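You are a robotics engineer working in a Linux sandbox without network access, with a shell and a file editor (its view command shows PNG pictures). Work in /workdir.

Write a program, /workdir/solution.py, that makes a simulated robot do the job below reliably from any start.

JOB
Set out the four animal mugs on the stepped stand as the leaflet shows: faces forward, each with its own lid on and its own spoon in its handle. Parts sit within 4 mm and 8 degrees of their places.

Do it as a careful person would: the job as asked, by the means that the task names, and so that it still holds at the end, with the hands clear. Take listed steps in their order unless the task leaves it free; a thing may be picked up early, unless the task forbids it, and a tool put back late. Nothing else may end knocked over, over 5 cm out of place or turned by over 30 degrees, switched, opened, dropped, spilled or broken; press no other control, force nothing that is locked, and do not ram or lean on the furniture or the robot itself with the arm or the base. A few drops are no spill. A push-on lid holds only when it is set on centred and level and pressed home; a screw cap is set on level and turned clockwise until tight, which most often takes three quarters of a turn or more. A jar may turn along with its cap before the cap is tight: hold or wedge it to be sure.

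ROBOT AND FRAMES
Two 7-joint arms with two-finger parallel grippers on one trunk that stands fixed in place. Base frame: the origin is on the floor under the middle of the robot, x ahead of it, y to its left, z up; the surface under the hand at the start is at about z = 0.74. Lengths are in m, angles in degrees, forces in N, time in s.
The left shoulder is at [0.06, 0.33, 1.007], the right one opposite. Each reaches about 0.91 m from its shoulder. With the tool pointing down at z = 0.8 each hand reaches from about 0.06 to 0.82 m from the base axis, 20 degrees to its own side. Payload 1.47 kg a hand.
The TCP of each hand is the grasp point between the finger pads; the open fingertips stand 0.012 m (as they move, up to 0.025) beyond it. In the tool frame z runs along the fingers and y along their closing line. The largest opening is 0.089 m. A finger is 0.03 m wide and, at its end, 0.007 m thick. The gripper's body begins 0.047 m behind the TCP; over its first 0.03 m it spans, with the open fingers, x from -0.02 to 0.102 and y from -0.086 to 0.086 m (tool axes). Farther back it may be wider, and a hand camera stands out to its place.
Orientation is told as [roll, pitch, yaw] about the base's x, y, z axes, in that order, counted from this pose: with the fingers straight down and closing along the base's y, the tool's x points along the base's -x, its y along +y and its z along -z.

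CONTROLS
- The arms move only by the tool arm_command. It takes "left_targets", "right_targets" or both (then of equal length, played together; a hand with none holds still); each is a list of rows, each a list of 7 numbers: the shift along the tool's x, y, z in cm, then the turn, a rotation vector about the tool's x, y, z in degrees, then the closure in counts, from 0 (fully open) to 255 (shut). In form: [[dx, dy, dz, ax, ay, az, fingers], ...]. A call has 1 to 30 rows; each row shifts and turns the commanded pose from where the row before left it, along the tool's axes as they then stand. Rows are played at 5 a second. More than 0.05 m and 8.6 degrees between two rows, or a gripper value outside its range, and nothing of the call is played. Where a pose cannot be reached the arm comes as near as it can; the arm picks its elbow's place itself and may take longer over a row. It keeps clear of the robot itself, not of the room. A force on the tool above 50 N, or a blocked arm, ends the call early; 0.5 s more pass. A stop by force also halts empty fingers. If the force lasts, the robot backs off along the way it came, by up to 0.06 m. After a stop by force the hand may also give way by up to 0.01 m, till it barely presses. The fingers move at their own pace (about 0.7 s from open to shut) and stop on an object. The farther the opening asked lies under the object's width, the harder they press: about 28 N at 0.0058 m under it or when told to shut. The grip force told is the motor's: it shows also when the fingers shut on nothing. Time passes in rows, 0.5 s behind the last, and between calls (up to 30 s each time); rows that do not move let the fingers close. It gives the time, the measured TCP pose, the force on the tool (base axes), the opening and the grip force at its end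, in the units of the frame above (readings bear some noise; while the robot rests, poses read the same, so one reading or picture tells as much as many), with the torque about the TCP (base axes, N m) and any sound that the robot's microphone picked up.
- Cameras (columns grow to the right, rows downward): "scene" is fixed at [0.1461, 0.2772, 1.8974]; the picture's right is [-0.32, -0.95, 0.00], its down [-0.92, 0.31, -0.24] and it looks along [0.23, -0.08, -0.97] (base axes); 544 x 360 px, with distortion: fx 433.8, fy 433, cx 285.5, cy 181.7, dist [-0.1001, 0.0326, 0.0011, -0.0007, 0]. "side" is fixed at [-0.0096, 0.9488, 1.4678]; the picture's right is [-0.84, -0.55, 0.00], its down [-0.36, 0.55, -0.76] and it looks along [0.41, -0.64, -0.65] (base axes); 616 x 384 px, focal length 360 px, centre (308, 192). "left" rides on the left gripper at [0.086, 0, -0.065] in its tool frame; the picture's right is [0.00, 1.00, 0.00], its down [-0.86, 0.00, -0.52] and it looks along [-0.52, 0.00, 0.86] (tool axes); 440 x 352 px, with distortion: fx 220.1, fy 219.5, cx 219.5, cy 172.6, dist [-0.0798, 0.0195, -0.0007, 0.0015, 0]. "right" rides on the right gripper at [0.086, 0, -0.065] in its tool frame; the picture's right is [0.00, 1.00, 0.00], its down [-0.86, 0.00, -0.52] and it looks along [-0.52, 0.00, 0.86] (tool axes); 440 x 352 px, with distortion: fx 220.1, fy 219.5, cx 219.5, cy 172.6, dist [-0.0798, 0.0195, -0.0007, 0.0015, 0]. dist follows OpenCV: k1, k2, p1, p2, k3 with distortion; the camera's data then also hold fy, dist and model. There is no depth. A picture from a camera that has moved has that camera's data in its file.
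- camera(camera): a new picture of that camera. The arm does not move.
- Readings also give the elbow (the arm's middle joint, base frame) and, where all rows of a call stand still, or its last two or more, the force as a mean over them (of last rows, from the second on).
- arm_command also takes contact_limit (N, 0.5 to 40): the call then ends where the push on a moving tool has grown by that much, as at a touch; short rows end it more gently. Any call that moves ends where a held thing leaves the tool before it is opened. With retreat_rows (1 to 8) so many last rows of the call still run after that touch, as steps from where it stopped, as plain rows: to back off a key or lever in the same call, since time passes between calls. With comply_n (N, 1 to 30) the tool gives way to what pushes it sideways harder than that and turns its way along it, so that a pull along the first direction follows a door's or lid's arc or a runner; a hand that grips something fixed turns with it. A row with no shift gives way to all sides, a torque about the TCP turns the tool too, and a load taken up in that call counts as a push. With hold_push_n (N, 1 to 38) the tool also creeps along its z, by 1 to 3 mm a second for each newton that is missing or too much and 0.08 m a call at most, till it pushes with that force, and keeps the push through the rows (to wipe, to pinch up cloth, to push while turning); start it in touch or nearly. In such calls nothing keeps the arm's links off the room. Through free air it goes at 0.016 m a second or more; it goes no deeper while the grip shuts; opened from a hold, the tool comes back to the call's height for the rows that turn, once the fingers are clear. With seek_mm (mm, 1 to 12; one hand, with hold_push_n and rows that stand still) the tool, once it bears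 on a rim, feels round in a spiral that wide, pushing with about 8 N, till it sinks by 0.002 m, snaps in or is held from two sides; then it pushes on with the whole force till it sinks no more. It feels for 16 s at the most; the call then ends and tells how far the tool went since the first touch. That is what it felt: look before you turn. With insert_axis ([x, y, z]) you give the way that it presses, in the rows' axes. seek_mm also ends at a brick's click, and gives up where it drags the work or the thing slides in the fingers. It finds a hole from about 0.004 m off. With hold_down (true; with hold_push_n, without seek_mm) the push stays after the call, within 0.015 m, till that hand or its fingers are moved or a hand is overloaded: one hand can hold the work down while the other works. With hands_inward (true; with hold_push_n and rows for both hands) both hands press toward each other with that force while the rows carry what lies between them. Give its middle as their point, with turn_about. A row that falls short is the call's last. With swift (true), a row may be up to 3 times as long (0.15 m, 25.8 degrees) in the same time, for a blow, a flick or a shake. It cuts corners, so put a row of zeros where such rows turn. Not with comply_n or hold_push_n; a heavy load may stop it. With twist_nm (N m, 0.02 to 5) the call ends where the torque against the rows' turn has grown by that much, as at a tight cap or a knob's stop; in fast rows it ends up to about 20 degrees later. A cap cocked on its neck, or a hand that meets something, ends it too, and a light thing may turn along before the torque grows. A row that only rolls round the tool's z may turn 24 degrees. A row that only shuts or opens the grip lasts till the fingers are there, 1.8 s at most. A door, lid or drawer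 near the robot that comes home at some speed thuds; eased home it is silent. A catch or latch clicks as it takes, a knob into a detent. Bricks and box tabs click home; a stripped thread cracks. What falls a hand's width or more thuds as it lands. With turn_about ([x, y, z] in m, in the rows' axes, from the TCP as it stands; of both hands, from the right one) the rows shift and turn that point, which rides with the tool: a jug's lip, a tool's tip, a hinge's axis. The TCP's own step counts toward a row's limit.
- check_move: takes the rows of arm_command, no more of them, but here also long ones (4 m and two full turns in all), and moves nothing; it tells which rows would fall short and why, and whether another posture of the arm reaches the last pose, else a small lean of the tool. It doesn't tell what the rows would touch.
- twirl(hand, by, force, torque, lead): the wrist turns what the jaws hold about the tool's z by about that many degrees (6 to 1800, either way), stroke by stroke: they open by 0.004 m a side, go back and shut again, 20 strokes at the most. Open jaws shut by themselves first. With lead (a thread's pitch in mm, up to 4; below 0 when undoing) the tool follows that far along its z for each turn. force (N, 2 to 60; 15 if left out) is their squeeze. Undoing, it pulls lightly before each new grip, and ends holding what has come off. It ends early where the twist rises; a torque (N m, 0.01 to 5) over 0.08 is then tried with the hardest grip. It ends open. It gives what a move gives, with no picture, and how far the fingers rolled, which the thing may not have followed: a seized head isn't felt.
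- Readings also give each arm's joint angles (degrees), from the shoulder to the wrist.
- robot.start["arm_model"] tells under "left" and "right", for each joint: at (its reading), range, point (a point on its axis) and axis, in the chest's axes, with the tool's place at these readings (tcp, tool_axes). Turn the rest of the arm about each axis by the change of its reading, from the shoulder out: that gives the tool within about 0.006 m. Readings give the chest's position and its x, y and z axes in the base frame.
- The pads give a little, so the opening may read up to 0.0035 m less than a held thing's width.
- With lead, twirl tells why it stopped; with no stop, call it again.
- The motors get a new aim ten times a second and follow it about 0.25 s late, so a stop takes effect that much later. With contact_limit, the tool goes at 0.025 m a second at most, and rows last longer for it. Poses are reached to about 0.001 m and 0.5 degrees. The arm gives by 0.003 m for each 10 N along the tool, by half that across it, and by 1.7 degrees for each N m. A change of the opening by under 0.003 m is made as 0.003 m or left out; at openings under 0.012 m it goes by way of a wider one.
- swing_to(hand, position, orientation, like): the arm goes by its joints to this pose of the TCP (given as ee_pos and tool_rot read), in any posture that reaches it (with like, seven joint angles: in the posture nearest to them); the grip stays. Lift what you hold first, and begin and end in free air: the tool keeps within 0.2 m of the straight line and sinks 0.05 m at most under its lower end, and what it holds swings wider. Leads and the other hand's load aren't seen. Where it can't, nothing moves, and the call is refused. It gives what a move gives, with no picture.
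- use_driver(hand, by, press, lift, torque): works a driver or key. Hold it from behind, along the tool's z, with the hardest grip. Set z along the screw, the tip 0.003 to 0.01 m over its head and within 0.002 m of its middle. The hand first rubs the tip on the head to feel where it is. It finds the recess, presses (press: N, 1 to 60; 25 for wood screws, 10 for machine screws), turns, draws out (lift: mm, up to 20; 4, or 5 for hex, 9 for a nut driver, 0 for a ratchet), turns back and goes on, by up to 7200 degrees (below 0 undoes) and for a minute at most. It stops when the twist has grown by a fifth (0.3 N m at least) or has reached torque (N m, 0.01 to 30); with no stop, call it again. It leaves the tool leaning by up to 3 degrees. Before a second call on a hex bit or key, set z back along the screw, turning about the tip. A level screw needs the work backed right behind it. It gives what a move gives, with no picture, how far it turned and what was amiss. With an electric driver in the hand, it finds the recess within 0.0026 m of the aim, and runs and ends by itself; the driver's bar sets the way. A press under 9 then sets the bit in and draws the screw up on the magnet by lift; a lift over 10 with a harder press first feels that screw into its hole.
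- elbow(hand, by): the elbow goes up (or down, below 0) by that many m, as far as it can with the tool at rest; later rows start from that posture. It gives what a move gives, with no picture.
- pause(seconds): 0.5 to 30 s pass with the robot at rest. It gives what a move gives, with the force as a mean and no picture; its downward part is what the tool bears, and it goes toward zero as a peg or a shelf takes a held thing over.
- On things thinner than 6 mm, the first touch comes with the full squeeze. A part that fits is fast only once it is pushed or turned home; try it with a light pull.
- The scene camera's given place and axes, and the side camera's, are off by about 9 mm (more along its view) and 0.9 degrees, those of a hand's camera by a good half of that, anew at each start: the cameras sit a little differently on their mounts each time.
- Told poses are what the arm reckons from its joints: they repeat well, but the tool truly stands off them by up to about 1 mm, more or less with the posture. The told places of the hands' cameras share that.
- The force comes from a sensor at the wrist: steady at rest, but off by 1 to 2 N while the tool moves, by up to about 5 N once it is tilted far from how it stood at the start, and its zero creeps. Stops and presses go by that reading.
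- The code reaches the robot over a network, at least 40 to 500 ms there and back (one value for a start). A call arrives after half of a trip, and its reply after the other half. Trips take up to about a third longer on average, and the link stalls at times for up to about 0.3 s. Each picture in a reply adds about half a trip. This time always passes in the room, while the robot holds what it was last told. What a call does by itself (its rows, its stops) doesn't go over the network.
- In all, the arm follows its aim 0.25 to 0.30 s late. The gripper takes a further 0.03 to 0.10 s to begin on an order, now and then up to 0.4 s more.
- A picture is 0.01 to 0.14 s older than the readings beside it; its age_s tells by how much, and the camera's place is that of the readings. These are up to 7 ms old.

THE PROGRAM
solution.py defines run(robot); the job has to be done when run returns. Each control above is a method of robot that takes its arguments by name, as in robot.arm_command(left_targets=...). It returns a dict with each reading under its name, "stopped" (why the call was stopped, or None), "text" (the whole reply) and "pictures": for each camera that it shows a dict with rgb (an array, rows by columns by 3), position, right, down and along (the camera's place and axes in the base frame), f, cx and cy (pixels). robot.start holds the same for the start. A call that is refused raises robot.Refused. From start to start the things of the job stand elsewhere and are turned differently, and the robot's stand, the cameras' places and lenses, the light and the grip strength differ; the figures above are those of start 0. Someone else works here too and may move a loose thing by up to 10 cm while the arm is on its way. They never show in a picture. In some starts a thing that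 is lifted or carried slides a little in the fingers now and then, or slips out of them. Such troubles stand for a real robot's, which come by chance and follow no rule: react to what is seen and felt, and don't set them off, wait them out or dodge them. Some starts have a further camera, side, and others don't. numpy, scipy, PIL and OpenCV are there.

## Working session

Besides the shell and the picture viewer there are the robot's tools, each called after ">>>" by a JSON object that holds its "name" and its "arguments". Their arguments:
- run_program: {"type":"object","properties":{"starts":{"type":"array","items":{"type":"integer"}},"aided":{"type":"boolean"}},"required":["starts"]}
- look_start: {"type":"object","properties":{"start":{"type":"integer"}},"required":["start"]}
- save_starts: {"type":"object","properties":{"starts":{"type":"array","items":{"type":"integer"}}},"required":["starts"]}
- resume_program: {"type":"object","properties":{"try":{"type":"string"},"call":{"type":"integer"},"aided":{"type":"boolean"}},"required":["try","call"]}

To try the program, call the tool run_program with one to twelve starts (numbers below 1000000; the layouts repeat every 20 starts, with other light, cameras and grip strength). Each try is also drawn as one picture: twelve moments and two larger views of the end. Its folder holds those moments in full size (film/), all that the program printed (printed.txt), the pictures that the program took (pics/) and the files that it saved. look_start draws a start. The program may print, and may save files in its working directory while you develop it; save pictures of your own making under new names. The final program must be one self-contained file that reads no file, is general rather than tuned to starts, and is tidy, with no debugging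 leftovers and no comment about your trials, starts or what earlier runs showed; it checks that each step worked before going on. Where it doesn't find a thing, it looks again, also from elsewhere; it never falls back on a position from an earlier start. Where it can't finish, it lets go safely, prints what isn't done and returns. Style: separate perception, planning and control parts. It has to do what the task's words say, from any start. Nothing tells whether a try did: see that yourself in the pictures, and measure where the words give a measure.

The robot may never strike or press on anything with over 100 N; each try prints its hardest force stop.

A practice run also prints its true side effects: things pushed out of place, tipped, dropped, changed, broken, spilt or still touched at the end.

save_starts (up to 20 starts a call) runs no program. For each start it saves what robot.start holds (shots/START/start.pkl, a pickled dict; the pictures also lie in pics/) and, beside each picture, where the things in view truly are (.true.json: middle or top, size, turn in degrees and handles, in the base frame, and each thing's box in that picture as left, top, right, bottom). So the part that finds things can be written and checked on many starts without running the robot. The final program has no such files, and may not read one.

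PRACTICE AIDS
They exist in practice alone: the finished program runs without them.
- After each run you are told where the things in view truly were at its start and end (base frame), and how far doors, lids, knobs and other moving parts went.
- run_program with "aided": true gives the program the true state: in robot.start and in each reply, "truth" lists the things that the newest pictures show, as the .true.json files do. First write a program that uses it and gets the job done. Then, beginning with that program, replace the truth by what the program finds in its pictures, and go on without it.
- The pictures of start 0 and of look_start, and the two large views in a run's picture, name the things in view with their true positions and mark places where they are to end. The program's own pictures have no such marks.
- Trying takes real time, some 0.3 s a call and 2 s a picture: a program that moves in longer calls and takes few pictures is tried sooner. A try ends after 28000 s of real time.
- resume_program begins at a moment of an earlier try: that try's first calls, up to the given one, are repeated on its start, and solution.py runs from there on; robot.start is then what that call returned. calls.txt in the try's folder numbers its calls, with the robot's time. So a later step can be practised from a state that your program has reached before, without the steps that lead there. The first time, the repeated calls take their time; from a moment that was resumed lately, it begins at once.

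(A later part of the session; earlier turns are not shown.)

```bash
cd /workdir; cat src/c_planning.py src/d_control.py
```

```text
# =============================================================================
# Planning
# =============================================================================

class Arm:
    """Kinematics of one arm, solved with the upper arm's roll held at zero."""

    def __init__(self, model, chest):
        self.zero = np.radians(model["at"])
        self.limits = np.radians(model["range"]) + np.array([6, -6]) * DEG
        self.limits[3, 0] = 32 * DEG  # the elbow stays bent, so that short moves stay precise
        self.points = np.array(model["point"]) + chest
        self.axes = unit(np.array(model["axis"], float))
        self.cross = np.array([np.cross(np.eye(3), axis) for axis in self.axes])
        self.tool = shift(*(np.array(model["tcp"]) + chest))
        self.tool[:3, :3] = Rotation.from_matrix(np.array(model["tool_axes"]).T).as_matrix()
        self.shoulder = self.points[0]
        self.sense = np.sign(self.axes[0, 2])

    def forward(self, joints):
        """Tool poses, and each joint's point and axis, for rows of joint angles."""
        moved = np.tile(np.eye(4), (len(joints), 1, 1))
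        points, axes = [], []
        for j, (point, axis, cross) in enumerate(zip(self.points, self.axes, self.cross)):
            points.append(carry(moved, point))
            axes.append(moved[:, :3, :3] @ axis)
            angle = (joints[:, j] - self.zero[j])[:, None, None]
            step = np.tile(np.eye(4), (len(joints), 1, 1))
            step[:, :3, :3] += np.sin(angle) * cross + (1 - np.cos(angle)) * (cross @ cross)
            step[:, :3, 3] = point - step[:, :3, :3] @ point
            moved = moved @ step
        return moved @ self.tool, np.stack(points, 1), np.stack(axes, 1)

    def solve(self, poses, seed=None):
        """Joint angles for a stack of tool poses, and which of them are within reach."""
        joints = np.zeros((len(poses), 7))
        if seed is None:
            wrist = carry(poses, np.array([0, 0, -0.247])) - self.shoulder
            bearing = np.arctan2(wrist[:, 1], wrist[:, 0])
            yaw = np.arctan2(-poses[:, 0, 1], poses[:, 1, 1])
            joints[:] = 0, 0.2, 0, 1.9, 0, 1.1, 0
            joints[:, 0] = self.sense * bearing
            joints[:, 6] = self.sense * wrap(np.pi - yaw + bearing)
        else:
            joints[:] = seed
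        miss = np.ones(len(poses))
        busy = np.arange(len(poses))
        for _ in range(25):
            tool, points, axes = self.forward(joints[busy])
            error = np.c_[poses[busy, :3, 3] - tool[:, :3, 3],
                          0.3 * rotvec_of(poses[busy] @ inverse(tool))]
            miss[busy] = np.linalg.norm(error, axis=1)
            rates = np.concatenate([np.cross(axes, tool[:, None, :3, 3] - points), 0.3 * axes], 2)
            rates[:, 2] = 0
            normal = rates.transpose(0, 2, 1) @ rates + 1e-4 * np.eye(6)
            step = (rates @ np.linalg.solve(normal, error[..., None]))[..., 0]
            joints[busy] += step / np.maximum(1, np.abs(step).max(1, keepdims=True) / 0.4)
            busy = busy[miss[busy] > 1e-4]
            if not len(busy):
                break
        if seed is None:
            joints[:, 6] = wrap(joints[:, 6])
        return joints, (miss < 5e-4) & self.allows(joints)

    def allows(self, joints):
        within = ((joints > self.limits[:, 0]) & (joints < self.limits[:, 1])).all(1)
        unfolded = (joints[:, 3] < 166 * DEG) & (joints[:, 5] > 8 * DEG) & (np.abs(joints[:, 4]) < 95 * DEG)
        return within & unfolded


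def hand_points(opening):
    """Points on the hand in the tool frame: the fingers and the bulk behind them."""
    fingers = [finger_points(opening, side) for side in (-1, 1)]
    palm = grid((-0.03, 0, 0.03), (-0.04, -0.02, 0, 0.02, 0.04), (-0.06,))
    camera = grid((0.045, 0.064, 0.083, 0.102), (-0.024, -0.008, 0.008, 0.024), (-0.047, -0.09))
    wrist = [circle(0, 0, z, 0.055, 10) for z in (-0.09, -0.12, -0.16, -0.2, -0.25)]
    return np.vstack([*fingers, palm, camera, *wrist])


def solid_points(kind):
    """Points on the outside of a part, in its frame."""
    points = []
    for frame, half, rounding in SOLIDS[kind]:
        around = circle(0, 0, 0, 1, 16 if half[0] > 0.02 else 8)
        around[:, :2] = np.sign(np.round(around[:, :2], 6)) * (half[:2] - rounding) + around[:, :2] * rounding
        levels = np.linspace(-half[2], half[2], 2 + int(half[2] / 0.012))
        points += [carry(frame, around + z * UP) for z in levels]
    return np.vstack(points)


def clearance(points, things, table=True):
    """For each set of points (the last but one axis), its distance from the things and the table."""
    gap = np.minimum(points[..., 2] - TABLE if table else np.ones(points.shape[:-1]), 0.06)
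    for thing in things:
        for frame, half, rounding in SOLIDS[thing.kind]:
            pose = thing.pose @ frame
            near = ((points - pose[:3, 3]) ** 2).sum(-1) < (np.linalg.norm(half) + 0.06) ** 2
            over = np.abs((points[near] - pose[:3, 3]) @ pose[:3, :3]) - half
            flat = over[:, :2] + rounding
            flat = np.linalg.norm(np.maximum(flat, 0), axis=1) + np.minimum(flat.max(1), 0) - rounding
            both = np.c_[flat, over[:, 2]]
            gap[near] = np.minimum(gap[near], np.linalg.norm(np.maximum(both, 0), axis=1)
                                   + np.minimum(both.max(1), 0))
    return gap.min(-1)


@dataclass(frozen=True)
class Handling:
    """How a kind of part is handled."""
    width: float  # between the pads
    opening: float  # of the fingers on the way in and out
    draw: float  # straight way up that frees the fingers from it, or it from its holder
    insert: float  # straight way down into its seat
    stand_off: float  # above the grasp, where the hand looks before it goes in
    hover: float  # above the goal, where it looks before it sets the part down


HANDLING = {"mug": Handling(0.073, WIDE_OPEN, 0.04, 0.012, 0.08, 0.03),
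            "lid": Handling(0.017, 0.040, 0.03, 0.014, 0.07, 0.045),
            "spoon": Handling(0.0063, 0.028, 0.038, 0.057, 0.06, 0.078)}


@dataclass(eq=False)
class Grasp:
    tool: np.ndarray  # the tool's pose in the part's frame
    cost: float


def grasps_of(kind):
    """The ways to take a part: a spot on it is brought to a spot on the pads."""
    def grasp(height, yaw, lean, pad, cost):
        tool = shift(z=height) @ turn(z=yaw * DEG) @ turn(y=lean * DEG) @ FINGERS_DOWN @ shift(*-np.array(pad))
        return Grasp(tool, cost + abs(lean) / 12)

    tip = tip_reach(HANDLING[kind].width)
    leans = (0, -12, 12, -24, 24, -36, 36)
    if kind == "mug":
        return [grasp(0.060, yaw + side, lean, (0, 0, 0), 0.5 * (side == 0) + abs(yaw) / 60)
                for yaw in range(-50, 51, 10) for side in (180, 0) for lean in leans]
    if kind == "lid":
        return [grasp(0.030, yaw + side, lean, (lean / 6000, 0, tip - 0.008), abs(yaw) / 12)
                for yaw in (0, -12, 12) for side in (180, 0) for lean in leans]
    return [grasp(0.095, side, lean, (0, 0, tip - 0.012), 0.3 * (side == 180))
            for side in (180, 0) for lean in leans + (-6, 6, -18, 18, -30, 30, -44, 44)]


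@dataclass
class Transfer:
    side: str
    grasp: Grasp
    goal: np.ndarray
    cost: float


def look_pose(target, yaw, elevation, distance):
    """The tool pose whose camera looks along yaw, down by elevation, at the target."""
    camera = turn(z=yaw) @ turn(y=elevation + CAMERA_TILT - 90 * DEG) @ FINGERS_DOWN @ CAMERA_ON_TOOL
    return shift(*target) @ camera @ shift(z=-distance) @ inverse(CAMERA_ON_TOOL)


class Planner:
    TRAVEL_GAP = 0.022
    GRASP_GAP = 0.003

    def __init__(self, world, arms):
        self.world, self.arms = world, arms

    def rate(self, side, part, grasps, pose, rise):
        """What each grasp costs with the part at a pose and up to `rise` above it; inf if it is no good."""
        arm = self.arms[side]
        tools = pose @ np.array([g.tool for g in grasps])
        low, good = arm.solve(tools)
        high, reached = arm.solve(shift(z=rise) @ tools, low)
        good &= reached
        cost = np.full(len(grasps), np.inf)
        if good.any():
            handling, others = HANDLING[part.kind], self.world.known([part])
            gap = 1.0
            for opening, heights in ((handling.opening, np.linspace(0, rise, 3)), (handling.width, (0,))):
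                for z in heights:
                    gap = np.minimum(gap, clearance(carry(shift(z=z) @ tools[good], hand_points(opening)), others))
            stretch = np.maximum(0, 1 - np.minimum(low, high)[good, 3] / (62 * DEG))
            wound = np.maximum(0, np.abs(low[good, 6]) / (150 * DEG) - 1)
            cramped = np.maximum(0, 1 - gap / 0.015)
            cost[good] = np.where(gap > self.GRASP_GAP, 6 * stretch + 15 * wound + 5 * cramped ** 2, np.inf)
        return cost

    def rate_pick(self, side, part, grasps, pose):
        return self.rate(side, part, grasps, pose, self.draw_of(part.kind, pose))

    def rate_place(self, side, part, grasps, pose):
        return self.rate(side, part, grasps, pose, max(HANDLING[part.kind].insert, HANDLING[part.kind].draw))

    @staticmethod
    def draw_of(kind, pose):
        """How far a part is lifted straight up; a spoon sits deeper in a handle than in the block."""
        seated = kind == "spoon" and pose[2, 3] > TABLE + STEP_HEIGHTS[0]
        return HANDLING[kind].insert if seated else HANDLING[kind].draw

    def above(self, side, tool, least, wish):
        """A pose `wish` above the tool's; at the arm's limit, one that is lower or nearer the shoulder."""
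        arm = self.arms[side]
        inward = unit((arm.shoulder - tool[:3, 3]) * (1, 1, 0))
        steps = grid(np.linspace(max(wish, least), least, 4), (0, 0.25, 0.5, -0.25))
        poses = np.array([shift(*(z * UP + k * (z - least) * inward)) @ tool for z, k in steps])
        good = arm.solve(poses)[1]
        return poses[np.argmax(good)] if good.any() else poses[-1]

    def transfer(self, part, goal, prefer=None):
        """The best way to bring a part to its goal, or else to a spot from where that can be done."""
        grasps = grasps_of(part.kind)
        own = np.array([g.cost for g in grasps])
        picks = {s: own + self.rate_pick(s, part, grasps, part.pose) for s in self.arms}
        places = {s: self.rate_place(s, part, grasps, goal) for s in self.arms}
        options = [Transfer(s, grasps[i], goal, picks[s][i] + places[s][i] - 1.0 * (s == prefer))
                   for s in self.arms for i in [np.argmin(picks[s] + places[s])]]
        best = min(options, key=lambda option: option.cost)
        if not np.isfinite(best.cost):
            best = self.relay(part, grasps, picks, {s: own + places[s] for s in self.arms}) or best
        if not np.isfinite(best.cost):
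            raise Setback(f"no way to bring the {part} to its place")
        return best

    def free_spots(self, part):
        """Spots where a part can wait: empty handles for a spoon, else room amid the things on the table."""
        others = self.world.known([part])
        if part.kind == "spoon":
            seats = np.array([self.world.goal_of(p)[:3, 3] for p in self.world.parts if p.kind == "spoon"])
            spoons = [t for t in self.world.known() if t.kind == "spoon"]
            return seats[clearance(seats[:, None] + 0.05 * UP, spoons, table=False) > 0.02]
        corners = np.array([t.pose[:2, 3] for t in self.world.known() if t.kind != "arm base"], np.float32)
        outline = cv2.convexHull(corners)
        spots = grid(*(np.arange(lo, hi, 0.03) for lo, hi in zip(corners.min(0), corners.max(0))), [TABLE])
        spots = spots[[cv2.pointPolygonTest(outline, (float(x), float(y)), False) > 0 for x, y, _ in spots]]
        room = np.vstack([circle(0, 0, z, r, 12) for z in (0.012, 0.06) for r in (0.015, 0.045)])
        return spots[clearance(spots[:, None] + room, others, table=False) > 0.03]

    def relay(self, part, grasps, picks, places):
        """A transfer to a spot on the table from where one of the arms can finish."""
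        spots = self.free_spots(part)
        options = []
        for first, second in itertools.product(self.arms, repeat=2):
            ins = [i for i in np.argsort(picks[first])[:4] if np.isfinite(picks[first][i])]
            outs = [i for i in np.argsort(places[second])[:4] if np.isfinite(places[second][i])]
            if not (ins and outs):
                continue
            strain = sum(np.abs(np.linalg.norm((spots - self.arms[s].shoulder)[:, :2], axis=1) - 0.45)
                         for s in (first, second))
            easiest = spots[np.argsort(strain)[:12]]
            for spot, yaw in itertools.product(easiest[::1 + len(easiest) // 5], np.arange(6) * 60 * DEG):
                pose = upright(*spot, yaw)
                down = picks[first][ins] + self.rate_place(first, part, [grasps[i] for i in ins], pose)
                on = places[second][outs] + self.rate_pick(second, part, [grasps[i] for i in outs], pose)
                options.append(Transfer(first, grasps[ins[np.argmin(down)]], pose, down.min() + on.min()))
        return min(options, key=lambda option: option.cost, default=None)

    def viewpoints(self, side, target, yaw, elevation, distance, slack=40 * DEG, subject=(), radius=0.03):
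        """Free poses within reach that have a clear sight of the target, the most like the wish first."""
        changes = grid(np.linspace(-slack, slack, 9), np.array([0, 10, 20, 30, -10]) * DEG, (0, 0.04, 0.09, 0.15))
        poses = np.array([look_pose(target, yaw + a, elevation + e, distance + d) for a, e, d in changes])
        good = self.arms[side].solve(poses)[1]
        poses, cost = poses[good], np.abs(changes[good]) @ (1, 1.5, 6)
        if not len(poses):
            return []
        free = clearance(carry(poses, hand_points(WIDE_OPEN)), self.world.known()) > 0.028
        eyes = (poses @ CAMERA_ON_TOOL)[:, None, None, :3, 3]
        ends = np.vstack([circle(*target, radius, 6), target])[:, None]
        sights = ends + (eyes - ends) * np.linspace(0.05, 0.8, 30)[:, None]
        blocked = (clearance(sights, self.world.known(subject), table=False) < 0.002).mean(1)
        order = np.argsort(cost + 4 * blocked)
        return [poses[i] for i in order if free[i] and blocked[i] < 0.5]

    def route(self, side, start, joints, goal, points, without=()):
        """A low, clear way: straight up, swings by the joints, straight down to the goal.

        Returns the tool poses at its corners, each with the joints that it is swung to
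        or None for a straight move.
        """
        arm, things = self.arms[side], self.world.known(without)
        goal_joints, reached = arm.solve(goal[None])
        if not reached[0]:
            raise Setback(f"the {side} arm cannot reach that pose")

        def gap_of(poses):
            return clearance(carry(poses, points), things).min()

        def exits(pose, seed):
            """Poses above a pose, to or from which a straight move is clear."""
            inward = unit((arm.shoulder - pose[:3, 3]) * (1, 1, 0))
            steps = grid((0, 0.02, 0.04, 0.06, 0.09, 0.12, 0.16, 0.2, 0.25, 0.3), (0, 0.3, -0.3))
            poses = np.array([shift(*(z * (UP + k * inward))) @ pose for z, k in steps])
            solved, good = arm.solve(poses, seed)
            least = min(gap_of(pose[None]) - 0.001, 0.012)
            found = {}
            for (z, _), via, angles in zip(steps[good], poses[good], solved[good]):
                if z not in found and gap_of(blend(pose, via, np.linspace(0, 1, 2 + int(z / 0.02)))) > least:
                    found[z] = z, via, angles
            return list(found.values()) or [(0.0, pose, seed)]

        def swing(a, b):
            count = 3 + int(np.abs((b - a) * (1, 1, 1, 1, 0.4, 0.4, 0.25)).max() / 0.035)
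            return arm.forward(np.linspace(a, b, count))[0]

        best = None
        pairs = itertools.product(exits(start, joints), exits(goal, goal_joints[0]))
        for out, into in sorted(pairs, key=lambda pair: pair[0][0] + pair[1][0]):
            gap = gap_of(swing(out[2], into[2]))
            if best is None or gap > best[0]:
                best = gap, [out, into]
            if gap > self.TRAVEL_GAP:
                break
        gap, (out, into) = best
        stops = [out[2], into[2]]
        if gap < self.TRAVEL_GAP:
            for lean, bend in ((-15, 115), (-35, 125)):
                between = (out[2] + into[2]) / 2
                between[1:6] = np.array([lean, 0, bend, 0, 180 + lean - bend]) * DEG
                detour = min(gap_of(swing(out[2], between)), gap_of(swing(between, into[2])))
                if detour > gap:
                    gap, stops = detour, [out[2], between, into[2]]
        if gap < 0.008:
            raise Setback(f"no clear way for the {side} hand")
        corners = [(out[1], None)] if out[0] else []
        for a, b in zip(stops, stops[1:]):
            legs = np.linspace(a, b, 2 + int(np.abs(b - a)[:4].max() / (70 * DEG)))[1:]
            corners += zip(arm.forward(legs)[0], legs)
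        corners[-1] = into[1], into[2]
        return corners + ([(goal, None)] if into[0] else [])


# =============================================================================
# Control
# =============================================================================

class Hand:
    """One arm and its gripper. Rows continue from the commanded pose, so that is tracked."""

    def __init__(self, robot, side):
        self.robot, self.side = robot, side
        self.reply = robot.start
        self.aim = self.pose
        self.counts = 0
        self.parked = False

    def reading(self, name):
        return self.reply[f"{self.side}_{name}"]

    @property
    def pose(self):
        pose = shift(*self.reading("ee_pos"))
        pose[:3, :3] = Rotation.from_euler("xyz", self.reading("tool_rot"), degrees=True).as_matrix()
        return pose @ FINGERS_DOWN

    @property
    def joints(self):
        return np.radians(self.reading("joint angles"))

    @property
    def width(self):
        return self.reading("grip_width")

    @property
    def force(self):
        return np.array(self.reply.get(f"{self.side}_mean force", self.reading("wrist_force")))

    def call(self, control, **arguments):
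        try:
            self.reply = getattr(self.robot, control)(**arguments)
        except self.robot.Refused as refusal:
            raise Setback(f"the {self.side} arm refused {control}: {refusal}") from None
        return self.reply["stopped"]

    def settle(self):
        self.call("pause", seconds=0.5)

    def rows_to(self, goal, stride):
        distance, angle = apart(self.aim, goal)
        count = int(max(distance / stride, angle / (8 * DEG))) + 1
        poses = blend(self.aim, goal, np.linspace(0, 1, count + 1))
        steps = inverse(poses[:-1]) @ poses[1:]
        return np.c_[100 * steps[:, :3, 3], np.degrees(rotvec_of(steps)), np.full(count, self.counts)].tolist()

    def slide(self, goal, stride=0.03, touch=None, rest=True):
        """Moves straight to a pose. With `touch` (N) it ends at a contact; tells whether it met one."""
        rows = self.rows_to(goal, stride) + [[0, 0, 0, 0, 0, 0, self.counts]] * (2 if rest else 0)
        limit = {"contact_limit": touch} if touch else {}
        self.parked = False
        for first in range(0, len(rows), 30):
            stopped = self.call("arm_command", **{f"{self.side}_targets": rows[first:first + 30]}, **limit)
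            if stopped:
                self.settle()
                self.aim = self.on_line(goal)
                if touch and "force" in stopped:
                    return True
                raise Setback(f"the {self.side} hand was stopped: {stopped}")
        self.arrive(goal)
        return False

    def on_line(self, goal):
        """Where the commanded pose lies after a stop: on its line, as far along as the tool got."""
        way = (goal - self.aim)[:3, 3]
        share = np.clip((self.pose - self.aim)[:3, 3] @ way / max(way @ way, 1e-9), 0, 1)
        aim = blend(self.aim, goal, [share])[0]
        distance, angle = apart(aim, self.pose)
        return aim if distance < 0.002 and angle < 1.5 * DEG else self.pose

    def arrive(self, goal):
        self.aim = goal
        distance, angle = apart(goal, self.pose)
        if distance > 0.008 or angle > 4 * DEG:
            self.settle()
            distance, angle = apart(goal, self.pose)
            if distance > 0.005 or angle > 3 * DEG:
                self.aim = self.pose
                raise Setback(f"the {self.side} hand fell short of its pose")

    def swing(self, goal, joints):
        orientation = Rotation.from_matrix((goal @ FINGERS_DOWN)[:3, :3]).as_euler("xyz", degrees=True)
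        self.parked = False
        stopped = self.call("swing_to", hand=self.side, position=goal[:3, 3].tolist(),
                            orientation=orientation.tolist(), like=np.degrees(joints).tolist())
        if stopped:
            self.settle()
            self.aim = self.pose
            raise Setback(f"the {self.side} hand was stopped: {stopped}")
        self.arrive(goal)

    def follow(self, corners):
        """Goes along a planned route and comes to rest."""
        for pose, joints in corners:
            if joints is None:
                self.slide(pose, stride=0.04, rest=False)
            else:
                self.swing(pose, joints)
        self.settle()

    def set_opening(self, opening):
        counts = int(round(255 * (1 - opening / WIDE_OPEN)))
        if counts != self.counts:
            self.counts = counts
            self.call("arm_command", **{f"{self.side}_targets": [[0, 0, 0, 0, 0, 0, counts]]})

    def picture(self):
        return self.robot.camera(camera=self.side)["pictures"][self.side]
```

```bash
cd /workdir; cat dev_job1.py; cat truthworld.py; cat data.py; cat pv.py
```

```text
import pickle, time, traceback
np.set_printoptions(precision=1,suppress=True,linewidth=200)
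import builtins
_out=open('dev.txt','w') if __name__!='solution_check' else None
def print(*a): builtins.print(*a,file=_out,flush=True)
class Rec:
    def __init__(s,robot):
        s.robot=robot; s.start=robot.start; s.Refused=robot.Refused; s.log=[]; s.truth={}; s.tag=''; s.last=robot.start; s.n=0; s.note(robot.start)
    def note(s,r):
        for t in r.get('truth',[]) or []: s.truth[t['name']]=t
    def __getattr__(s,name):
        def f(**k):
            r=getattr(s.robot,name)(**k); s.n+=1; s.note(r)
            if name=='camera':
                pic=dict(r['pictures'][k['camera']]); pic['rgb']=cv2.imencode('.png',pic['rgb'])[1]
                s.log.append(dict(tag=s.tag,side=k['camera'],pic=pic,truth=dict(s.truth),fresh=[t['name'] for t in r.get('truth',[]) or []],call=s.n,read={a:b for a,b in s.last.items() if a not in('pictures','text','truth','arm_model')}))
            else:
                s.last=r
                if r['stopped'] and 'as much as was asked' not in r['stopped']: print('STOP',s.n,s.tag,r['stopped'][:200])
            return r
        return f
PARK={'left':upright(0.22,0.68,1.13,200*DEG)@FINGERS_DOWN,'right':upright(0.22,-0.66,1.13,150*DEG)@FINGERS_DOWN}
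SURVEY={'left':[(0.30,0.26,1.18,20,62),(0.30,0.58,1.18,5,62),(0.55,0.64,1.2,180,85),(0.55,0.40,1.2,180,85),(0.50,0.15,1.2,180,85)],
        'right':[(0.30,-0.08,1.18,0,62),(0.42,0.05,1.18,-90,65),(0.55,-0.22,1.2,180,85),(0.50,0.02,1.2,180,85)]}
class Job:
    def __init__(s,robot):
        s.r=Rec(robot); s.hands={h:Hand(s.r,h) for h in('left','right')}
        s.arms={h:Arm(robot.start['arm_model'][h],np.array(robot.start['chest position'])) for h in s.hands}
        s.world=World([a.shoulder for a in s.arms.values()]); s.pl=Planner(s.world,s.arms); s.sync()
    def sync(s):
        P=truth_poses(s.r.truth.values())
        for t in s.world.things: t.pose=P.get((t.kind,t.animal),t.pose)
    def tr(s,part):
        t=[t for n,t in s.r.truth.items() if NAMES.get(n)==(part.kind,part.animal)][0]; return t
    def snap(s,h,tag):
        s.r.tag=tag; h.picture(); s.sync()
    def go(s,h,goal,part=None,grasp=None):
        o=s.hands['left' if h.side=='right' else 'right']
        if not o.parked: s.park(o)
        s.travel(h,goal,part,grasp)
    def travel(s,h,goal,part=None,grasp=None):
        pts=hand_points(h.width)
        if part: pts=np.vstack([pts,carry(inverse(grasp.tool),solid_points(part.kind))])
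        h.follow(s.pl.route(h.side,h.aim,h.joints,goal,pts,[part]))
    def park(s,h): s.travel(h,PARK[h.side]); h.parked=True
    def view(s,h,target,yaw,el,d,tag,slack=40,subject=None):
        ps=s.pl.viewpoints(h.side,target,yaw*DEG,el*DEG,d,slack*DEG,s.world.things if subject is None else subject)
        if not ps: print('no view',tag); return
        for p in ps[:1]+ps[5:6]:
            try: s.go(h,p); s.snap(h,tag); return
            except Setback as e: print('view',tag,e,p[:3,3]*1000)
    def survey(s):
        for side in('right','left'):
            h=s.hands[side]
            for x,y,z,yaw,el in SURVEY[side]:
                try: s.go(h,look_pose((x,y,z),yaw*DEG,el*DEG,0)); s.snap(h,'survey')
                except Setback as e: print('survey',side,x,y,e)
            if side=='left': c=s.world.stand.pose[:3,3]+0.04*UP
            else: c=np.mean([p.pose[:3,3] for p in s.world.parts if p.kind=='lid' and p.pose is not None],0)
            for yaw in (90,180,270,0): s.view(h,c,yaw,62,0.28,'calib')
    def show(s,w,h,part,goal=None):
        t=s.tr(part); T=truth_pose(t); rel=inverse(h.pose)@T
        txt=f"  {w} n{s.r.n} t{h.reply['t']} w{h.width} F{h.force} tilt{t['tilt']} inhand{rel[:3,3]*1000}"
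        if goal is not None: txt+=f" err{(inverse(goal)@T)[:3,3]*1000} yaw{np.degrees(wrap(yaw_of(T)-yaw_of(goal))):.0f}"
        print(txt)
    def one(s,part):
        H=HANDLING[part.kind]; n=f'{part.animal}_{part.kind}'
        if s.tr(part)['tilt']>15:
            h=s.hands['left' if part.pose[1,3]>-0.1 else 'right']; h.set_opening(WIDE_OPEN)
            for yaw in(90,180,270): s.view(h,np.array(s.tr(part)['centre']),yaw,65,0.22,n+'_fallen')
            print('FALLEN',s.tr(part)); return True
        plan=s.pl.transfer(part,s.world.goal_of(part)); h=s.hands[plan.side]; G=plan.grasp.tool
        print(n,plan.side,np.round(Rotation.from_matrix((G@FINGERS_DOWN)[:3,:3]).as_euler('xyz',degrees=True)),round(plan.cost,1))
        was=part.pose.copy(); yaw=np.degrees(yaw_of(part.pose))
        if part.kind=='lid':
            h.set_opening(WIDE_OPEN)
            for a in(90,270): s.view(h,part.pose[:3,3]+0.02*UP,yaw+a,48,0.14,n+'_study',35,[part])
        if part.kind=='spoon' and part.animal=='frog':
            h.set_opening(WIDE_OPEN)
            s.view(h,s.world.block.pose[:3,3]+0.07*UP,yaw+90,50,0.17,n+'_study',30,s.world.parts[8:]+[s.world.block])
        h.set_opening(H.opening); draw=s.pl.draw_of(part.kind,part.pose)
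        s.go(h,s.pl.above(h.side,was@G,draw,H.stand_off)); s.snap(h,n+'_pre')
        if apart(was,part.pose)[0]>0.003: print('MOVED before',1000*(part.pose[:3,3]-was[:3,3]),np.degrees(yaw_of(part.pose))-yaw); return False
        h.slide(shift(z=draw)@was@G,rest=False)
        hit=h.slide(was@G,touch=5); s.snap(h,n+'_at')
        if hit or apart(was,part.pose)[0]>0.003:
            print('MOVED during',hit,1000*(part.pose[:3,3]-was[:3,3]),np.degrees(yaw_of(part.pose))-yaw); h.slide(shift(z=draw)@h.aim); s.snap(h,n+'_moved'); return False
        h.set_opening(0); s.show('shut',h,part)
        try:
            h.slide(shift(z=draw)@h.aim,stride=0.015); part.kind!='spoon' or s.snap(h,n+'_lift'); s.show('lift',h,part)
            goal=plan.goal
            s.go(h,s.pl.above(h.side,goal@G,H.insert,H.hover),part,plan.grasp); s.snap(h,n+'_hover'); s.show('hover',h,part,goal)
            if abs(h.width-H.width)>0.004: raise Setback('gone')
            def corr():
                if part.kind=='spoon' : return goal@G
                return goal@inverse(part.pose)@h.aim if s.tr(part)['tilt']<2 else goal@G
            seat=corr()
            h.slide(shift(z=H.insert)@seat); part.kind=='mug' or s.snap(h,n+'_over'); s.show('over',h,part,goal)
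            for k in range(3):
                hit=h.slide(shift(z=-0.012)@seat,stride=0.003,touch=2.5)
                high=h.pose[2,3]-seat[2,3]
                (high>0.008 or part.kind=='spoon') and s.snap(h,n+'_down'); s.show(f'down {hit} {high*1000:.1f}',h,part,goal)
                if high<0.012: break
                h.slide(shift(z=0.004)@h.aim); seat=shift(*((goal-part.pose)[:2,3]))@shift(*(h.aim-seat)[:2,3])@seat
                h.slide(shift(z=H.insert)@seat)
        except Setback as e:
            print('SETBACK',e); s.snap(h,n+'_lost'); s.show('lost',h,part)
            if h.width>H.width-0.004: print('still held?')
            h.set_opening(H.opening); return False
        h.set_opening(H.opening); s.show('open',h,part,goal)
        h.slide(shift(z=H.draw)@h.aim,rest=False); h.slide(s.pl.above(h.side,h.aim,0,H.stand_off-H.draw)); s.snap(h,n+'_after'); s.show('after',h,part,goal)
        return apart(s.world.goal_of(part),part.pose)[0]<0.02
def run(robot):
    j=Job(robot)
    try:
        j.survey()
        for part in j.world.parts:
            for k in range(4):
                try:
                    if j.one(part): break
                except Setback as e: print('SETBACK2',part,e)
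        h=j.hands['left']; h.set_opening(WIDE_OPEN); yaw=np.degrees(yaw_of(j.world.stand.pose))
        for a in(90,270): j.view(h,j.world.stand.pose[:3,3]+0.1*UP,yaw+a,55,0.28,'final')
        j.park(h)
    except Exception: traceback.print_exc(); print(traceback.format_exc())
    builtins.print('done')
    pickle.dump((robot.start,j.r.log),open('log.pkl','wb'))
# development helpers: truth -> poses
NAMES={'pink china spoon':('spoon','bunny'),'green china spoon':('spoon','frog'),'orange china spoon':('spoon','fox'),'grey china spoon':('spoon','koala'),
 'stepped mug stand':('stand',None),'spoon block':('block',None),'mug display leaflet':('leaflet',None)}
for _a in ANIMALS:
    for _k in ('mug','lid'): NAMES[f'{_a} {_k}']=(_k,_a)
def truth_pose(t):
    kind=NAMES[t['name']][0]; c=t['centre']; T=upright(c[0],c[1],t['foot_top_z'][0],t['yaw']*DEG)
    if kind=='mug': T=T@shift(x=-0.0175)
    if kind=='leaflet': T=T@shift(y=-0.0965)
    return T
def truth_poses(things): return {NAMES[t['name']]:truth_pose(t) for t in things if t['name'] in NAMES}
import pickle,glob,cv2,numpy as np,re
from sheet import sheet
from logs import label
def exe(*fs):
    import __main__
    for f in fs: exec(compile(open(f).read(),f,'exec'),__main__.__dict__)
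DIRS=sorted(glob.glob('runs/009_*')+glob.glob('runs/01[01]_*'))
def load(d,pat='.'):
    S,L=pickle.load(open(d+'/log.pkl','rb'))
    for i,e in enumerate(L): e['i']=i
    L=[e for e in L if re.search(pat,e['tag'])]
    for e in L: e['pic']['rgb']=cv2.imdecode(e['pic']['rgb'],1)
    return S,L
def sn(d): return int(d.split('start')[1])
np.set_printoptions(precision=2,suppress=True,linewidth=200)
from data import *
import sys,time,os
exe('src/a_geometry.py','src/b_perception.py','src/c_planning.py','truthworld.py')
import __main__ as M
globals().update({k:v for k,v in M.__dict__.items() if not k.startswith('__')})
def mkview(e,cams): 
    v=M.View(cams[e['side']],e['pic'],e['read'][e['side']+'_grip_width']); v.e=e; return v
def tworld(e):
    w=M.World([]); P=M.truth_poses(e['truth'].values())
    for t in w.things: t.pose=P.get((t.kind,t.animal))
    return w
def draw(v,things,others=(),scale=3,crop=None,gain=1.2,mask=True,spacing=2.5):
    rgb=v.rgb*gain
    if mask: rgb=rgb+(1-v.free[...,None])*np.array([0,0,50])
    im=cv2.resize(rgb.clip(0,255).astype(np.uint8)[:,:,::-1],None,fx=scale,fy=scale,interpolation=cv2.INTER_CUBIC)
    for t in things:
        P,n=M.outline(v,t,others,spacing)
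        if len(P):
            for u in v.project(M.carry(t.pose,P)): cv2.circle(im,(int(round((u[0]+.5)*scale-.5)),int(round((u[1]+.5)*scale-.5))),1 if scale>2 else 0,(255,255,0),-1)
    if crop is not None:
        c,h=crop; c=v.project(c); c=np.clip(np.round(c),h,np.array(v.rgb.shape[1::-1])-h).astype(int); im=im[(c[1]-h)*scale:(c[1]+h)*scale,(c[0]-h)*scale:(c[0]+h)*scale]
    return np.ascontiguousarray(im)
def six(T): return np.r_[1000*T[:3,3],np.degrees(M.rotvec_of(T))]
def cams_of(d):
    m=pickle.load(open('mounts.pkl','rb'))[d]; cams={}
    for s,(mount,wood) in m.items():
        c=cams[s]=M.Camera(); c.mount=mount; c.wood=wood; c.calibrated=True
    return cams
def part_of(w,e): a,k=e['tag'].split('_')[:2]; return w.part(k,a)
```

```bash
cd /workdir; ls runs | tail -20; cat runs/011_*start104*/dev.txt 2>/dev/null | head -90; cat t_det.py; cat t_close.py
```

```text
006_start0
007_start0
008_start0
009_start0
010_start10
010_start12
010_start15
010_start5
011_start101
011_start102
011_start103
011_start104
011_start106
011_start107
011_start108
011_start109
011_start111
011_start113
011_start116
011_start118
frog_mug left [  0.   0. 180.] 0.0
  shut n65 t100.9 w0.0728 F[-0.1  0.1 -0.1] tilt0 inhand[-0.4  0.2 59.5]
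  lift n66 t102.6 w0.0728 F[-0.  -0.1 -2.1] tilt0 inhand[-0.4  0.2 59.7]
  hover n70 t107.2 w0.0728 F[ 0.  -0.  -2.1] tilt0 inhand[-0.3  0.1 59.9] err[-0.  -0.2 30. ] yaw0
  over n71 t108.7 w0.0728 F[ 0.2 -0.1 -2.3] tilt0 inhand[-0.4 -0.5 60. ] err[-0.1  0.8 12. ] yaw0
  down True -0.1 n73 t111.9 w0.0728 F[ 0.  0. -2.] tilt0 inhand[-0.4 -0.4 59.9] err[-0.1  0.8  0. ] yaw0
  open n74 t113.0 w0.0887 F[ 0.1  0.  -0.4] tilt0 inhand[-0.4 -0.3 60.1] err[-0.1  0.8  0. ] yaw0
  after n77 t115.5 w0.0887 F[-0.2  0.1  0.1] tilt0 inhand[ -0.6  -0.5 139.9] err[-0.1  0.8  0. ] yaw0
bunny_mug left [   0.    0. -160.] 0.3
  shut n84 t125.8 w0.0739 F[-0.2 -0.   0.2] tilt0 inhand[ 0.1 -0.9 60. ]
  lift n85 t127.5 w0.0739 F[-0.  -0.3 -2. ] tilt0 inhand[ 0.6 -0.2 60.2]
  hover n90 t133.3 w0.0739 F[-0.2 -0.1 -2.2] tilt0 inhand[ 0.9 -0.3 59.6] err[ 0.8  0.4 30. ] yaw0
  over n91 t134.9 w0.0739 F[ 0.2 -0.1 -2.5] tilt0 inhand[ 0.8  0.2 59.9] err[-0.1 -0.7 12. ] yaw0
  down True 0.1 n93 t138.1 w0.0739 F[-0.  -0.1 -2.1] tilt0 inhand[ 0.9 -0.2 60.1] err[-0.2  0.3  0. ] yaw0
  open n94 t139.2 w0.0884 F[-0.  -0.1 -0.6] tilt0 inhand[ 0.7 -0.  60.3] err[-0.2  0.3  0. ] yaw0
  after n97 t141.7 w0.0884 F[-0.3 -0.1  0.1] tilt0 inhand[  0.5  -1.  139.7] err[-0.2  0.3  0. ] yaw0
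koala_mug left [   0.    0. -130.] 0.9
  shut n104 t153.1 w0.0728 F[-0.2 -0.3  0.2] tilt0 inhand[ 0.2 -0.5 59.9]
  lift n105 t154.8 w0.0728 F[-0.2 -0.1 -2.1] tilt0 inhand[-0.3 -0.7 59.9]
  hover n110 t161.4 w0.0728 F[ 0.   0.1 -2. ] tilt0 inhand[ 0.3 -0.1 59.8] err[-0.1  0.7 30. ] yaw0
  over n111 t163.0 w0.0728 F[ 0.1 -0.1 -2.4] tilt0 inhand[-0.4  0.4 59.9] err[ 0.  -1.3 12. ] yaw0
  down True 0.2 n113 t166.0 w0.0728 F[-0.1  0.1 -2. ] tilt0 inhand[-0.2  0.2 60.2] err[-0.  -0.3  0. ] yaw0
  open n114 t167.1 w0.0884 F[-0.1  0.  -0.6] tilt0 inhand[-0.1 -0.  60.3] err[-0.  0.  0.] yaw-1
  after n117 t169.7 w0.0884 F[-0.2  0.1  0.1] tilt0 inhand[  0.4  -0.6 139.9] err[-0.  0.  0.] yaw-1
fox_mug left [  0.   0. 130.] 0.8
  shut n125 t180.7 w0.0728 F[ 0.2  0.  -0.1] tilt0 inhand[-0.1  0.2 59.9]
  lift n126 t182.3 w0.0728 F[ 0.   0.  -2.2] tilt0 inhand[-0.   0.1 60.2]
  hover n131 t189.2 w0.0728 F[ 0.1  0.1 -2.2] tilt0 inhand[-0.6  0.2 60.1] err[-1.1 -0.1 30. ] yaw1
  over n132 t190.8 w0.0728 F[ 0.3  0.1 -2.5] tilt0 inhand[-0.9 -0.1 60.5] err[ 0.9  0.3 11. ] yaw0
  down True 0.4 n134 t193.9 w0.0728 F[-0.   0.2 -2.1] tilt0 inhand[-1.1 -0.5 60.4] err[0.8 1.3 0. ] yaw0
  open n135 t195.0 w0.0887 F[-0.   0.1 -0.5] tilt0 inhand[-1.1 -0.4 60.5] err[0.8 1.3 0. ] yaw0
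  after n138 t197.6 w0.0887 F[-0.2 -0.1  0.2] tilt0 inhand[ -1.2  -0.7 140.7] err[0.8 1.3 0. ] yaw0
frog_lid left [  0.   0. 180.] 0.0
  shut n153 t218.0 w0.0177 F[-0.2 -0.2  0. ] tilt0 inhand[ 0.6 -0.1 47.2]
  lift n154 t219.7 w0.0177 F[-0.2  0.1 -1.1] tilt0 inhand[ 1.  -0.  46.7]
  hover n158 t223.9 w0.0177 F[-0.1  0.  -1. ] tilt0 inhand[ 0.1  0.1 47.2] err[-0.   0.4 45. ] yaw0
  over n160 t225.7 w0.0177 F[ 0.2 -0.2 -1.2] tilt0 inhand[ 0.3 -0.2 47.4] err[ 0.  -0.6 13. ] yaw0
  down True 0.2 n162 t229.2 w0.0177 F[ 0.2  0.2 -0.3] tilt0 inhand[-0.2  0.3 47.2] err[ 0.  -0.6  0. ] yaw0
  open n163 t230.3 w0.0397 F[-0.1  0.1 -0.1] tilt0 inhand[-0.1  0.2 47.2] err[ 0.  -0.6  0. ] yaw0
  after n166 t232.8 w0.0397 F[-0.1  0.1  0.1] tilt0 inhand[  0.2   0.2 117.2] err[ 0.  -0.6  0. ] yaw0
bunny_lid left [0. 0. 0.] 0.0
  shut n182 t256.1 w0.0177 F[-0.1  0.   0. ] tilt0 inhand[ 0.1  0.2 47.1]
  lift n183 t257.8 w0.0177 F[-0.   0.  -0.9] tilt0 inhand[ 0.1  0.2 46.8]
  hover n188 t264.7 w0.0177 F[-0.1  0.  -1.1] tilt0 inhand[-1.1  0.3 47.7] err[ 1.   0.4 44. ] yaw0
  over n190 t266.5 w0.0177 F[ 0.1 -0.1 -1.1] tilt0 inhand[-1.1 -0.4 47.3] err[ 0.  -0.6 15. ] yaw0
  down True -0.8 n192 t270.1 w0.0177 F[ 0.3 -0.  -0.1] tilt0 inhand[-1.4  0.2 47.2] err[-0.   0.4  0. ] yaw0
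  open n193 t271.2 w0.0397 F[ 0.1 -0.1 -0.1] tilt0 inhand[-1.5  0.2 47.2] err[-0.   0.4  0. ] yaw0
  after n196 t273.8 w0.0397 F[-0.2  0.   0. ] tilt0 inhand[ -0.9   1.5 116.8] err[-0.   0.4  0. ] yaw0
koala_lid left [  0.   0. 180.] 0.0
  shut n212 t298.3 w0.0177 F[ 0.   0.1 -0. ] tilt0 inhand[ 0.2  0.2 46.8]
  lift n213 t300.0 w0.0177 F[ 0.1 -0.  -0.9] tilt0 inhand[ 0.3  0.2 46.7]
  hover n218 t305.2 w0.0177 F[ 0.1 -0.2 -0.8] tilt1 inhand[ 0.3 -0.  47.9] err[-0.   0.1 44. ] yaw1
  over n220 t307.0 w0.0177 F[ 0.3 -0.3 -1.3] tilt0 inhand[ 0.  -0.6 46.8] err[-0.   0.1 15. ] yaw0
  down True -0.9 n222 t310.5 w0.0177 F[ 0.  -0.   0.1] tilt0 inhand[ 0.1 -0.2 47.1] err[-0.   0.1  0. ] yaw0
  open n223 t311.6 w0.0397 F[ 0.1 -0.1  0.1] tilt0 inhand[ 0.1 -0.1 47.1] err[-0.   0.1  0. ] yaw0
  after n226 t314.2 w0.0397 F[-0.1  0.1  0.1] tilt0 inhand[  0.3  -0.7 117.4] err[-0.   0.1  0. ] yaw0
fox_lid left [  0.   0. 180.] 0.0
  shut n241 t339.0 w0.0177 F[-0.1  0.2  0.1] tilt0 inhand[-0.2 -0.  47.1]
  lift n242 t340.7 w0.0177 F[ 0.1  0.1 -0.9] tilt0 inhand[-0.1 -0.5 46.9]
  hover n247 t346.8 w0.0177 F[-0.1  0.1 -1. ] tilt0 inhand[-1.   0.3 47. ] err[-1.  -0.7 45. ] yaw0
  over n249 t348.5 w0.0177 F[ 0.3 -0.1 -1.1] tilt0 inhand[-0.9 -0.5 47.3] err[-0.1  1.4 14. ] yaw0
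  down True 0.1 n251 t352.1 w0.0177 F[ 0.2  0.1 -0.1] tilt0 inhand[-0.9 -0.6 47.1] err[-0.1  1.4  0. ] yaw0
  open n252 t353.5 w0.0397 F[ 0.2 -0.  -0.2] tilt0 inhand[-0.9 -0.6 47.1] err[-0.1  1.4  0. ] yaw0
  after n255 t356.1 w0.0397 F[-0.1 -0.   0. ] tilt0 inhand[ -1.   -1.  116.7] err[-0.1  1.4  0. ] yaw0
frog_spoon right [0. 0. 0.] 0.8
  shut n269 t378.7 w0.0067 F[-0.3 -0.3 -0.1] tilt1 inhand[  0.1   0.3 107.3]
  lift n271 t380.4 w0.0067 F[-0.6 -0.3 -0.2] tilt1 inhand[  0.2   0.  107.9]
  hover n276 t387.6 w0.0064 F[-0.3 -0.3 -0.2] tilt1 inhand[ -0.2  -0.3 107.8] err[ 0.  -0.4 78. ] yaw0
  over n278 t389.1 w0.0064 F[-0.4 -0.2 -0.6] tilt1 inhand[  0.4   0.1 107.4] err[ 0.  -0.4 58. ] yaw0
  down True -0.2 n281 t395.7 w0.0064 F[-0.3 -0.5  0.5] tilt1 inhand[ -0.4  -0.3 107.5] err[ 0.  -0.4 -0. ] yaw0
  open n282 t397.1 w0.0281 F[-0.3 -0.4  0.1] tilt1 inhand[ -1.5  -1.2 107.5] err[ 1.1 -1.4 -0. ] yaw0
  after n285 t399.6 w0.0281 F[-0.5 -0.3  0.1] tilt1 inhand[ -1.3  -1.2 167.1] err[ 1.1 -1.4 -0. ] yaw0
bunny_spoon left [0. 0. 0.] 0.8
  shut n297 t419.9 w0.0064 F[ 0.  -0.1 -0.1] tilt1 inhand[  0.4  -1.3 107.8]
  lift n299 t421.6 w0.0064 F[ 0.1 -0.1 -0.2] tilt1 inhand[  0.6  -1.  107.8]
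  hover n304 t428.4 w0.0064 F[-0.1 -0.1 -0.3] tilt1 inhand[  0.6  -0.8 107.6] err[ 0.   0.6 78. ] yaw0
  over n306 t430.0 w0.0064 F[ 0.3 -0.  -0.6] tilt1 inhand[  0.5  -1.  108.2] err[ 0.  -0.4 56. ] yaw0
  down True 0.0 n309 t436.5 w0.0064 F[-0.1  0.2  0.7] tilt1 inhand[  0.6  -0.7 107.7] err[ 0.   0.6 -0. ] yaw0
  open n310 t438.0 w0.0281 F[-0.1  0.   0. ] tilt0 inhand[  0.6  -1.7 107.7] err[ 0.  -0.4 -0. ] yaw0
  after n313 t440.4 w0.0281 F[-0.3 -0.2  0.1] tilt0 inhand[  0.3  -1.6 167.1] err[ 0.  -0.4 -0. ] yaw0
koala_spoon left [  0.   0. 180.] 1.0
  shut n321 t452.9 w0.0067 F[ 0.1 -0.1 -0.1] tilt1 inhand[  0.6   1.  107.8]
  lift n323 t454.5 w0.0067 F[ 0.2 -0.  -0.3] tilt1 inhand[ -0.    0.7 107.5]
  hover n328 t459.7 w0.0067 F[ 0.   0.  -0.1] tilt1 inhand[  0.    0.3 107.9] err[ 0.1 -0.6 78. ] yaw0
  over n330 t461.3 w0.0067 F[ 0.3 -0.2 -0.7] tilt1 inhand[  0.3   0.  107.5] err[ 0.1 -0.6 57. ] yaw0
  down True 0.3 n333 t467.7 w0.0064 F[-0.2  0.2  1. ] tilt1 inhand[  0.4   0.3 108. ] err[ 0.1 -0.6  0. ] yaw0
  open n334 t469.1 w0.0281 F[-0.1 -0.   0.2] tilt0 inhand[ -0.6   1.3 107.9] err[-0.9 -1.6  0. ] yaw-1
  after n337 t471.6 w0.0281 F[-0.2 -0.1  0.2] tilt0 inhand[ -0.2   1.4 167.6] err[-0.9 -1.6  0. ] yaw-1
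fox_spoon left [0. 0. 0.] 0.8
  shut n344 t483.8 w0.0067 F[ 0.1  0.1 -0.1] tilt0 inhand[  0.1  -0.5 107.7]
from pv import *
from multiprocessing import Pool
def one(d):
    S,L=load(d,'survey|calib'); w=World([]); pc=Perception(w); M.DEBUG[:]=['']
    V=[mkview(e,pc.cameras) for e in L]; tw=tworld(L[-1]); t0=time.time()
    pc.find_all([v for v in V if v.e['tag']=='survey']); t1=time.time()
    n1=[str(t) for t in w.things if t.pose is None]
    pc.calibrate(V); pc.find_all(V); ref=cams_of(d)
    out=[]
    for t,T in zip(w.things,tw.things):
        if t.pose is None: out.append(f'**{t} NONE'); continue
        if T.pose is None: continue
        e=1000*np.linalg.norm((T.pose-t.pose)[:2,3]); a=np.degrees(wrap(yaw_of(T.pose)-yaw_of(t.pose)))
        if t.kind=='lid': a=(a+90)%180-90
        if e>2.2 or abs(a)>2.5: out.append(f'{t} {e:.0f}mm {a:.0f}')
    txt=f"{sn(d)} {t1-t0:.0f}s {time.time()-t1:.0f}s first missing {n1} mount err {[six(inverse(ref[s].mount)@pc.cameras[s].mount).round(1).tolist() for s in ref]} "+' | '.join(out)
    im=draw(V[9],[t for t in (w.carton,w.leaflet) if t.pose is not None],[],2)
    cv2.polylines(im,[(2*V[9].project(np.c_[pc.table,[TABLE]*4])).astype(np.int32)],True,(0,0,255))
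    return txt,im,list(M.DEBUG)
if __name__=='__main__':
    cv2.setNumThreads(1)
    D=[d for d in DIRS if len(sys.argv)<2 or str(sn(d)) in sys.argv[1:]]
    with Pool(2) as p: R=p.map(one,D,1)
    for r in R: print(r[0])
    pickle.dump([r[2] for r in R],open('dbg.pkl','wb'))
    sheet([r[1] for r in R[:6]],'v/a.png',3,0.7)
from pv import *
from multiprocessing import Pool
def tool_of(e):
    r=e['read']; s=e['side']; T=shift(*r[s+'_ee_pos']); T[:3,:3]=Rotation.from_euler('xyz',r[s+'_tool_rot'],degrees=True).as_matrix(); return T@FINGERS_DOWN
def one(d):
    S,L=load(d,'_(pre|at|hover|after|moved|lost|study)'); cams=cams_of(d); R=[]; rng=np.random.default_rng(sn(d)); G=None
    for e in L:
        v=mkview(e,cams); w=tworld(e); p=part_of(w,e); pc=Perception(w); T=p.pose; tag=e['tag'].split('_')[2]; tool=tool_of(e)
        if tag=='at': G=inverse(T)@tool
        if tag=='hover':
            p.pose=tool@inverse(G); nominal=p.pose
            m=pc.in_hand(v,p,tool); tl=e['truth'][[n for n,k in NAMES.items() if k==(p.kind,p.animal)][0]]['tilt']
            R.append((p.kind,'hover',sn(d),e['i'],m,glaze_share([v],p,w.known()),*six(inverse(T)@p.pose),tl,*six(inverse(nominal)@p.pose)))
            if p.kind=='mug': continue
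            held=p; p=w.base_of(held); T=p.pose; tag='under '+held.kind
        p.pose=T@upright(*rng.normal(0,0.0015,2),0,rng.normal(0,2*DEG))
        if p.kind=='spoon' and T[2,3]<0.755: p.pose=p.pose@shift(z=.055)@turn(x=1.7*DEG)@shift(z=-.055)
        if p.kind=='lid' and T[2,3]>0.76: p.pose[2,3]=w.goal_of(p)[2,3]
        m=pc.refine([v],p,turns=[0] if p.kind=='spoon' else range(-12,13,3)); g=glaze_share([v],p,w.known())
        R.append((p.kind,tag,sn(d),e['i'],m,g,*six(inverse(T)@p.pose),0,*[0]*6))
        if tag=='pre':
            a=rng.uniform(0,6.28); p.pose=shift(*(rng.uniform(.015,.09)*np.array([np.cos(a),np.sin(a)])))@T
            m=pc.refine([v],p,turns=[0] if p.kind=='spoon' else range(-12,13,3)); R.append((p.kind,'wrong',sn(d),e['i'],m,glaze_share([v],p,w.known()),*[0]*13))
    return R
if __name__=='__main__':
    cv2.setNumThreads(1)
    with Pool(2) as p: R=sum(p.map(one,DIRS,1),[])
    pickle.dump(R,open('close.pkl','wb'))
    for k in sorted({r[:2] for r in R}):
        A=np.array([r[2:] for r in R if r[:2]==k]); print(k,len(A),'match',np.percentile(A[:,2],[0,5,50,100]),'glaze',np.percentile(A[:,3],[0,5,50,100]))
        if k[1]!='wrong': print('     mean',A[:,4:10].mean(0),'sd',A[:,4:10].std(0),'max',np.abs(A[:,4:10]).max(0),'worst',A[np.argsort(-np.abs(A[:,4:10]).max(1))[:3],:2].astype(int).tolist())
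```

View /workdir/start0/pics/000_scene.png

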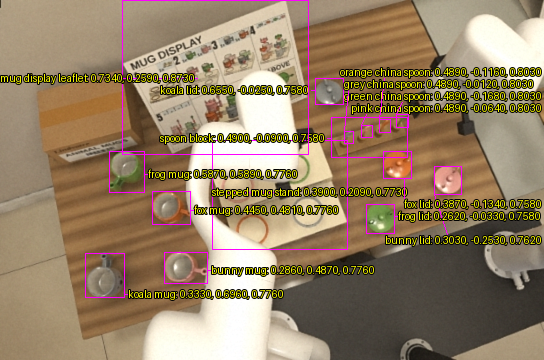

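```bash
cd /workdir; ls; ls v | head -50; ls runs; ls runs/011_start104 runs/011_start104/film; tail -5 runs/011_start104/calls.txt; cat runs/011_start104/printed.txt
```

```text
anom.py
close.pkl
data.py
dbg.pkl
dev_job1.py
dots.npy
explore_base.py
fing.py
fit_lid.py
fit_mug.py
fit_stand.py
kin.py
logs.py
mount0.npy
mounts.pkl
mounts_ref.pkl
obst.py
pics
pv.py
runs
shape.json
shape_state.pkl
sheet.py
shots
solution.py
src
start0
t1.py
t_cal.py
t_close.py
t_det.py
t_dots.py
t_dots2.py
t_plan.py
t_shape.py
t_tint.py
t_v.py
t_v2.py
truth.py
truthworld.py
v
vis0.py
a.png
all0.png
all1.png
b.png
c.png
d.png
e.png
left.png
right.png
scene.png
side.png
002_start8
003_start0
004_start0
006_start0
007_start0
008_start0
009_start0
010_start10
010_start12
010_start15
010_start5
011_start101
011_start102
011_start103
011_start104
011_start106
011_start107
011_start108
011_start109
011_start111
011_start113
011_start116
011_start118
runs/011_start104:
calls.txt
dev.txt
film
film.png
log.pkl
pics
printed.txt
solution.py

runs/011_start104/film:
00_0s.png
01_24s.png
02_48s.png
03_78s.png
04_106s.png
05_133s.png
06_170s.png
07_212s.png
08_265s.png
09_349s.png
10_435s.png
11_525s.png
366 519.4 s pause
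367 519.6 s camera
368 521.3 s swing_to
369 523.7 s swing_to
370 524.9 s pause
done
```

```bash
cd /workdir; ls pics | head; ls runs/003_start0/pics runs/004_start0/pics runs/002_start8/pics | head -60; cat sheet.py
```

```text
runs/002_start8/pics:
000_left.json
000_left.png
000_right.json
000_right.png
000_scene.json
000_scene.png
000_side.json
000_side.png

runs/003_start0/pics:
000_left.json
000_left.png
000_right.json
000_right.png
000_scene.json
000_scene.png
000_side.json
000_side.png
002_left.json
002_left.png

runs/004_start0/pics:
000_left.json
000_left.png
000_right.json
000_right.png
000_scene.json
000_scene.png
000_side.json
000_side.png
002_left.json
002_left.png
005_left.json
005_left.png
008_left.json
008_left.png
010_left.json
010_left.png
012_left.json
012_left.png
015_left.json
015_left.png
017_left.json
017_left.png
021_left.json
021_left.png
023_left.json
023_left.png
026_left.json
026_left.png
028_left.json
028_left.png
033_right.json
033_right.png
038_right.json
038_right.png
043_right.json
043_right.png
048_right.json
import cv2,numpy as np
def sheet(ims,out,cols=3,scale=1.0):
    ims=[cv2.resize(i,None,fx=scale,fy=scale,interpolation=cv2.INTER_CUBIC) for i in ims]
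    H=max(i.shape[0] for i in ims);W=max(i.shape[1] for i in ims)
    rows=(len(ims)+cols-1)//cols
    o=np.zeros((rows*H,cols*W,3),np.uint8)
    for k,i in enumerate(ims): o[k//cols*H:k//cols*H+i.shape[0],k%cols*W:k%cols*W+i.shape[1]]=i
    cv2.imwrite(out,o)
```

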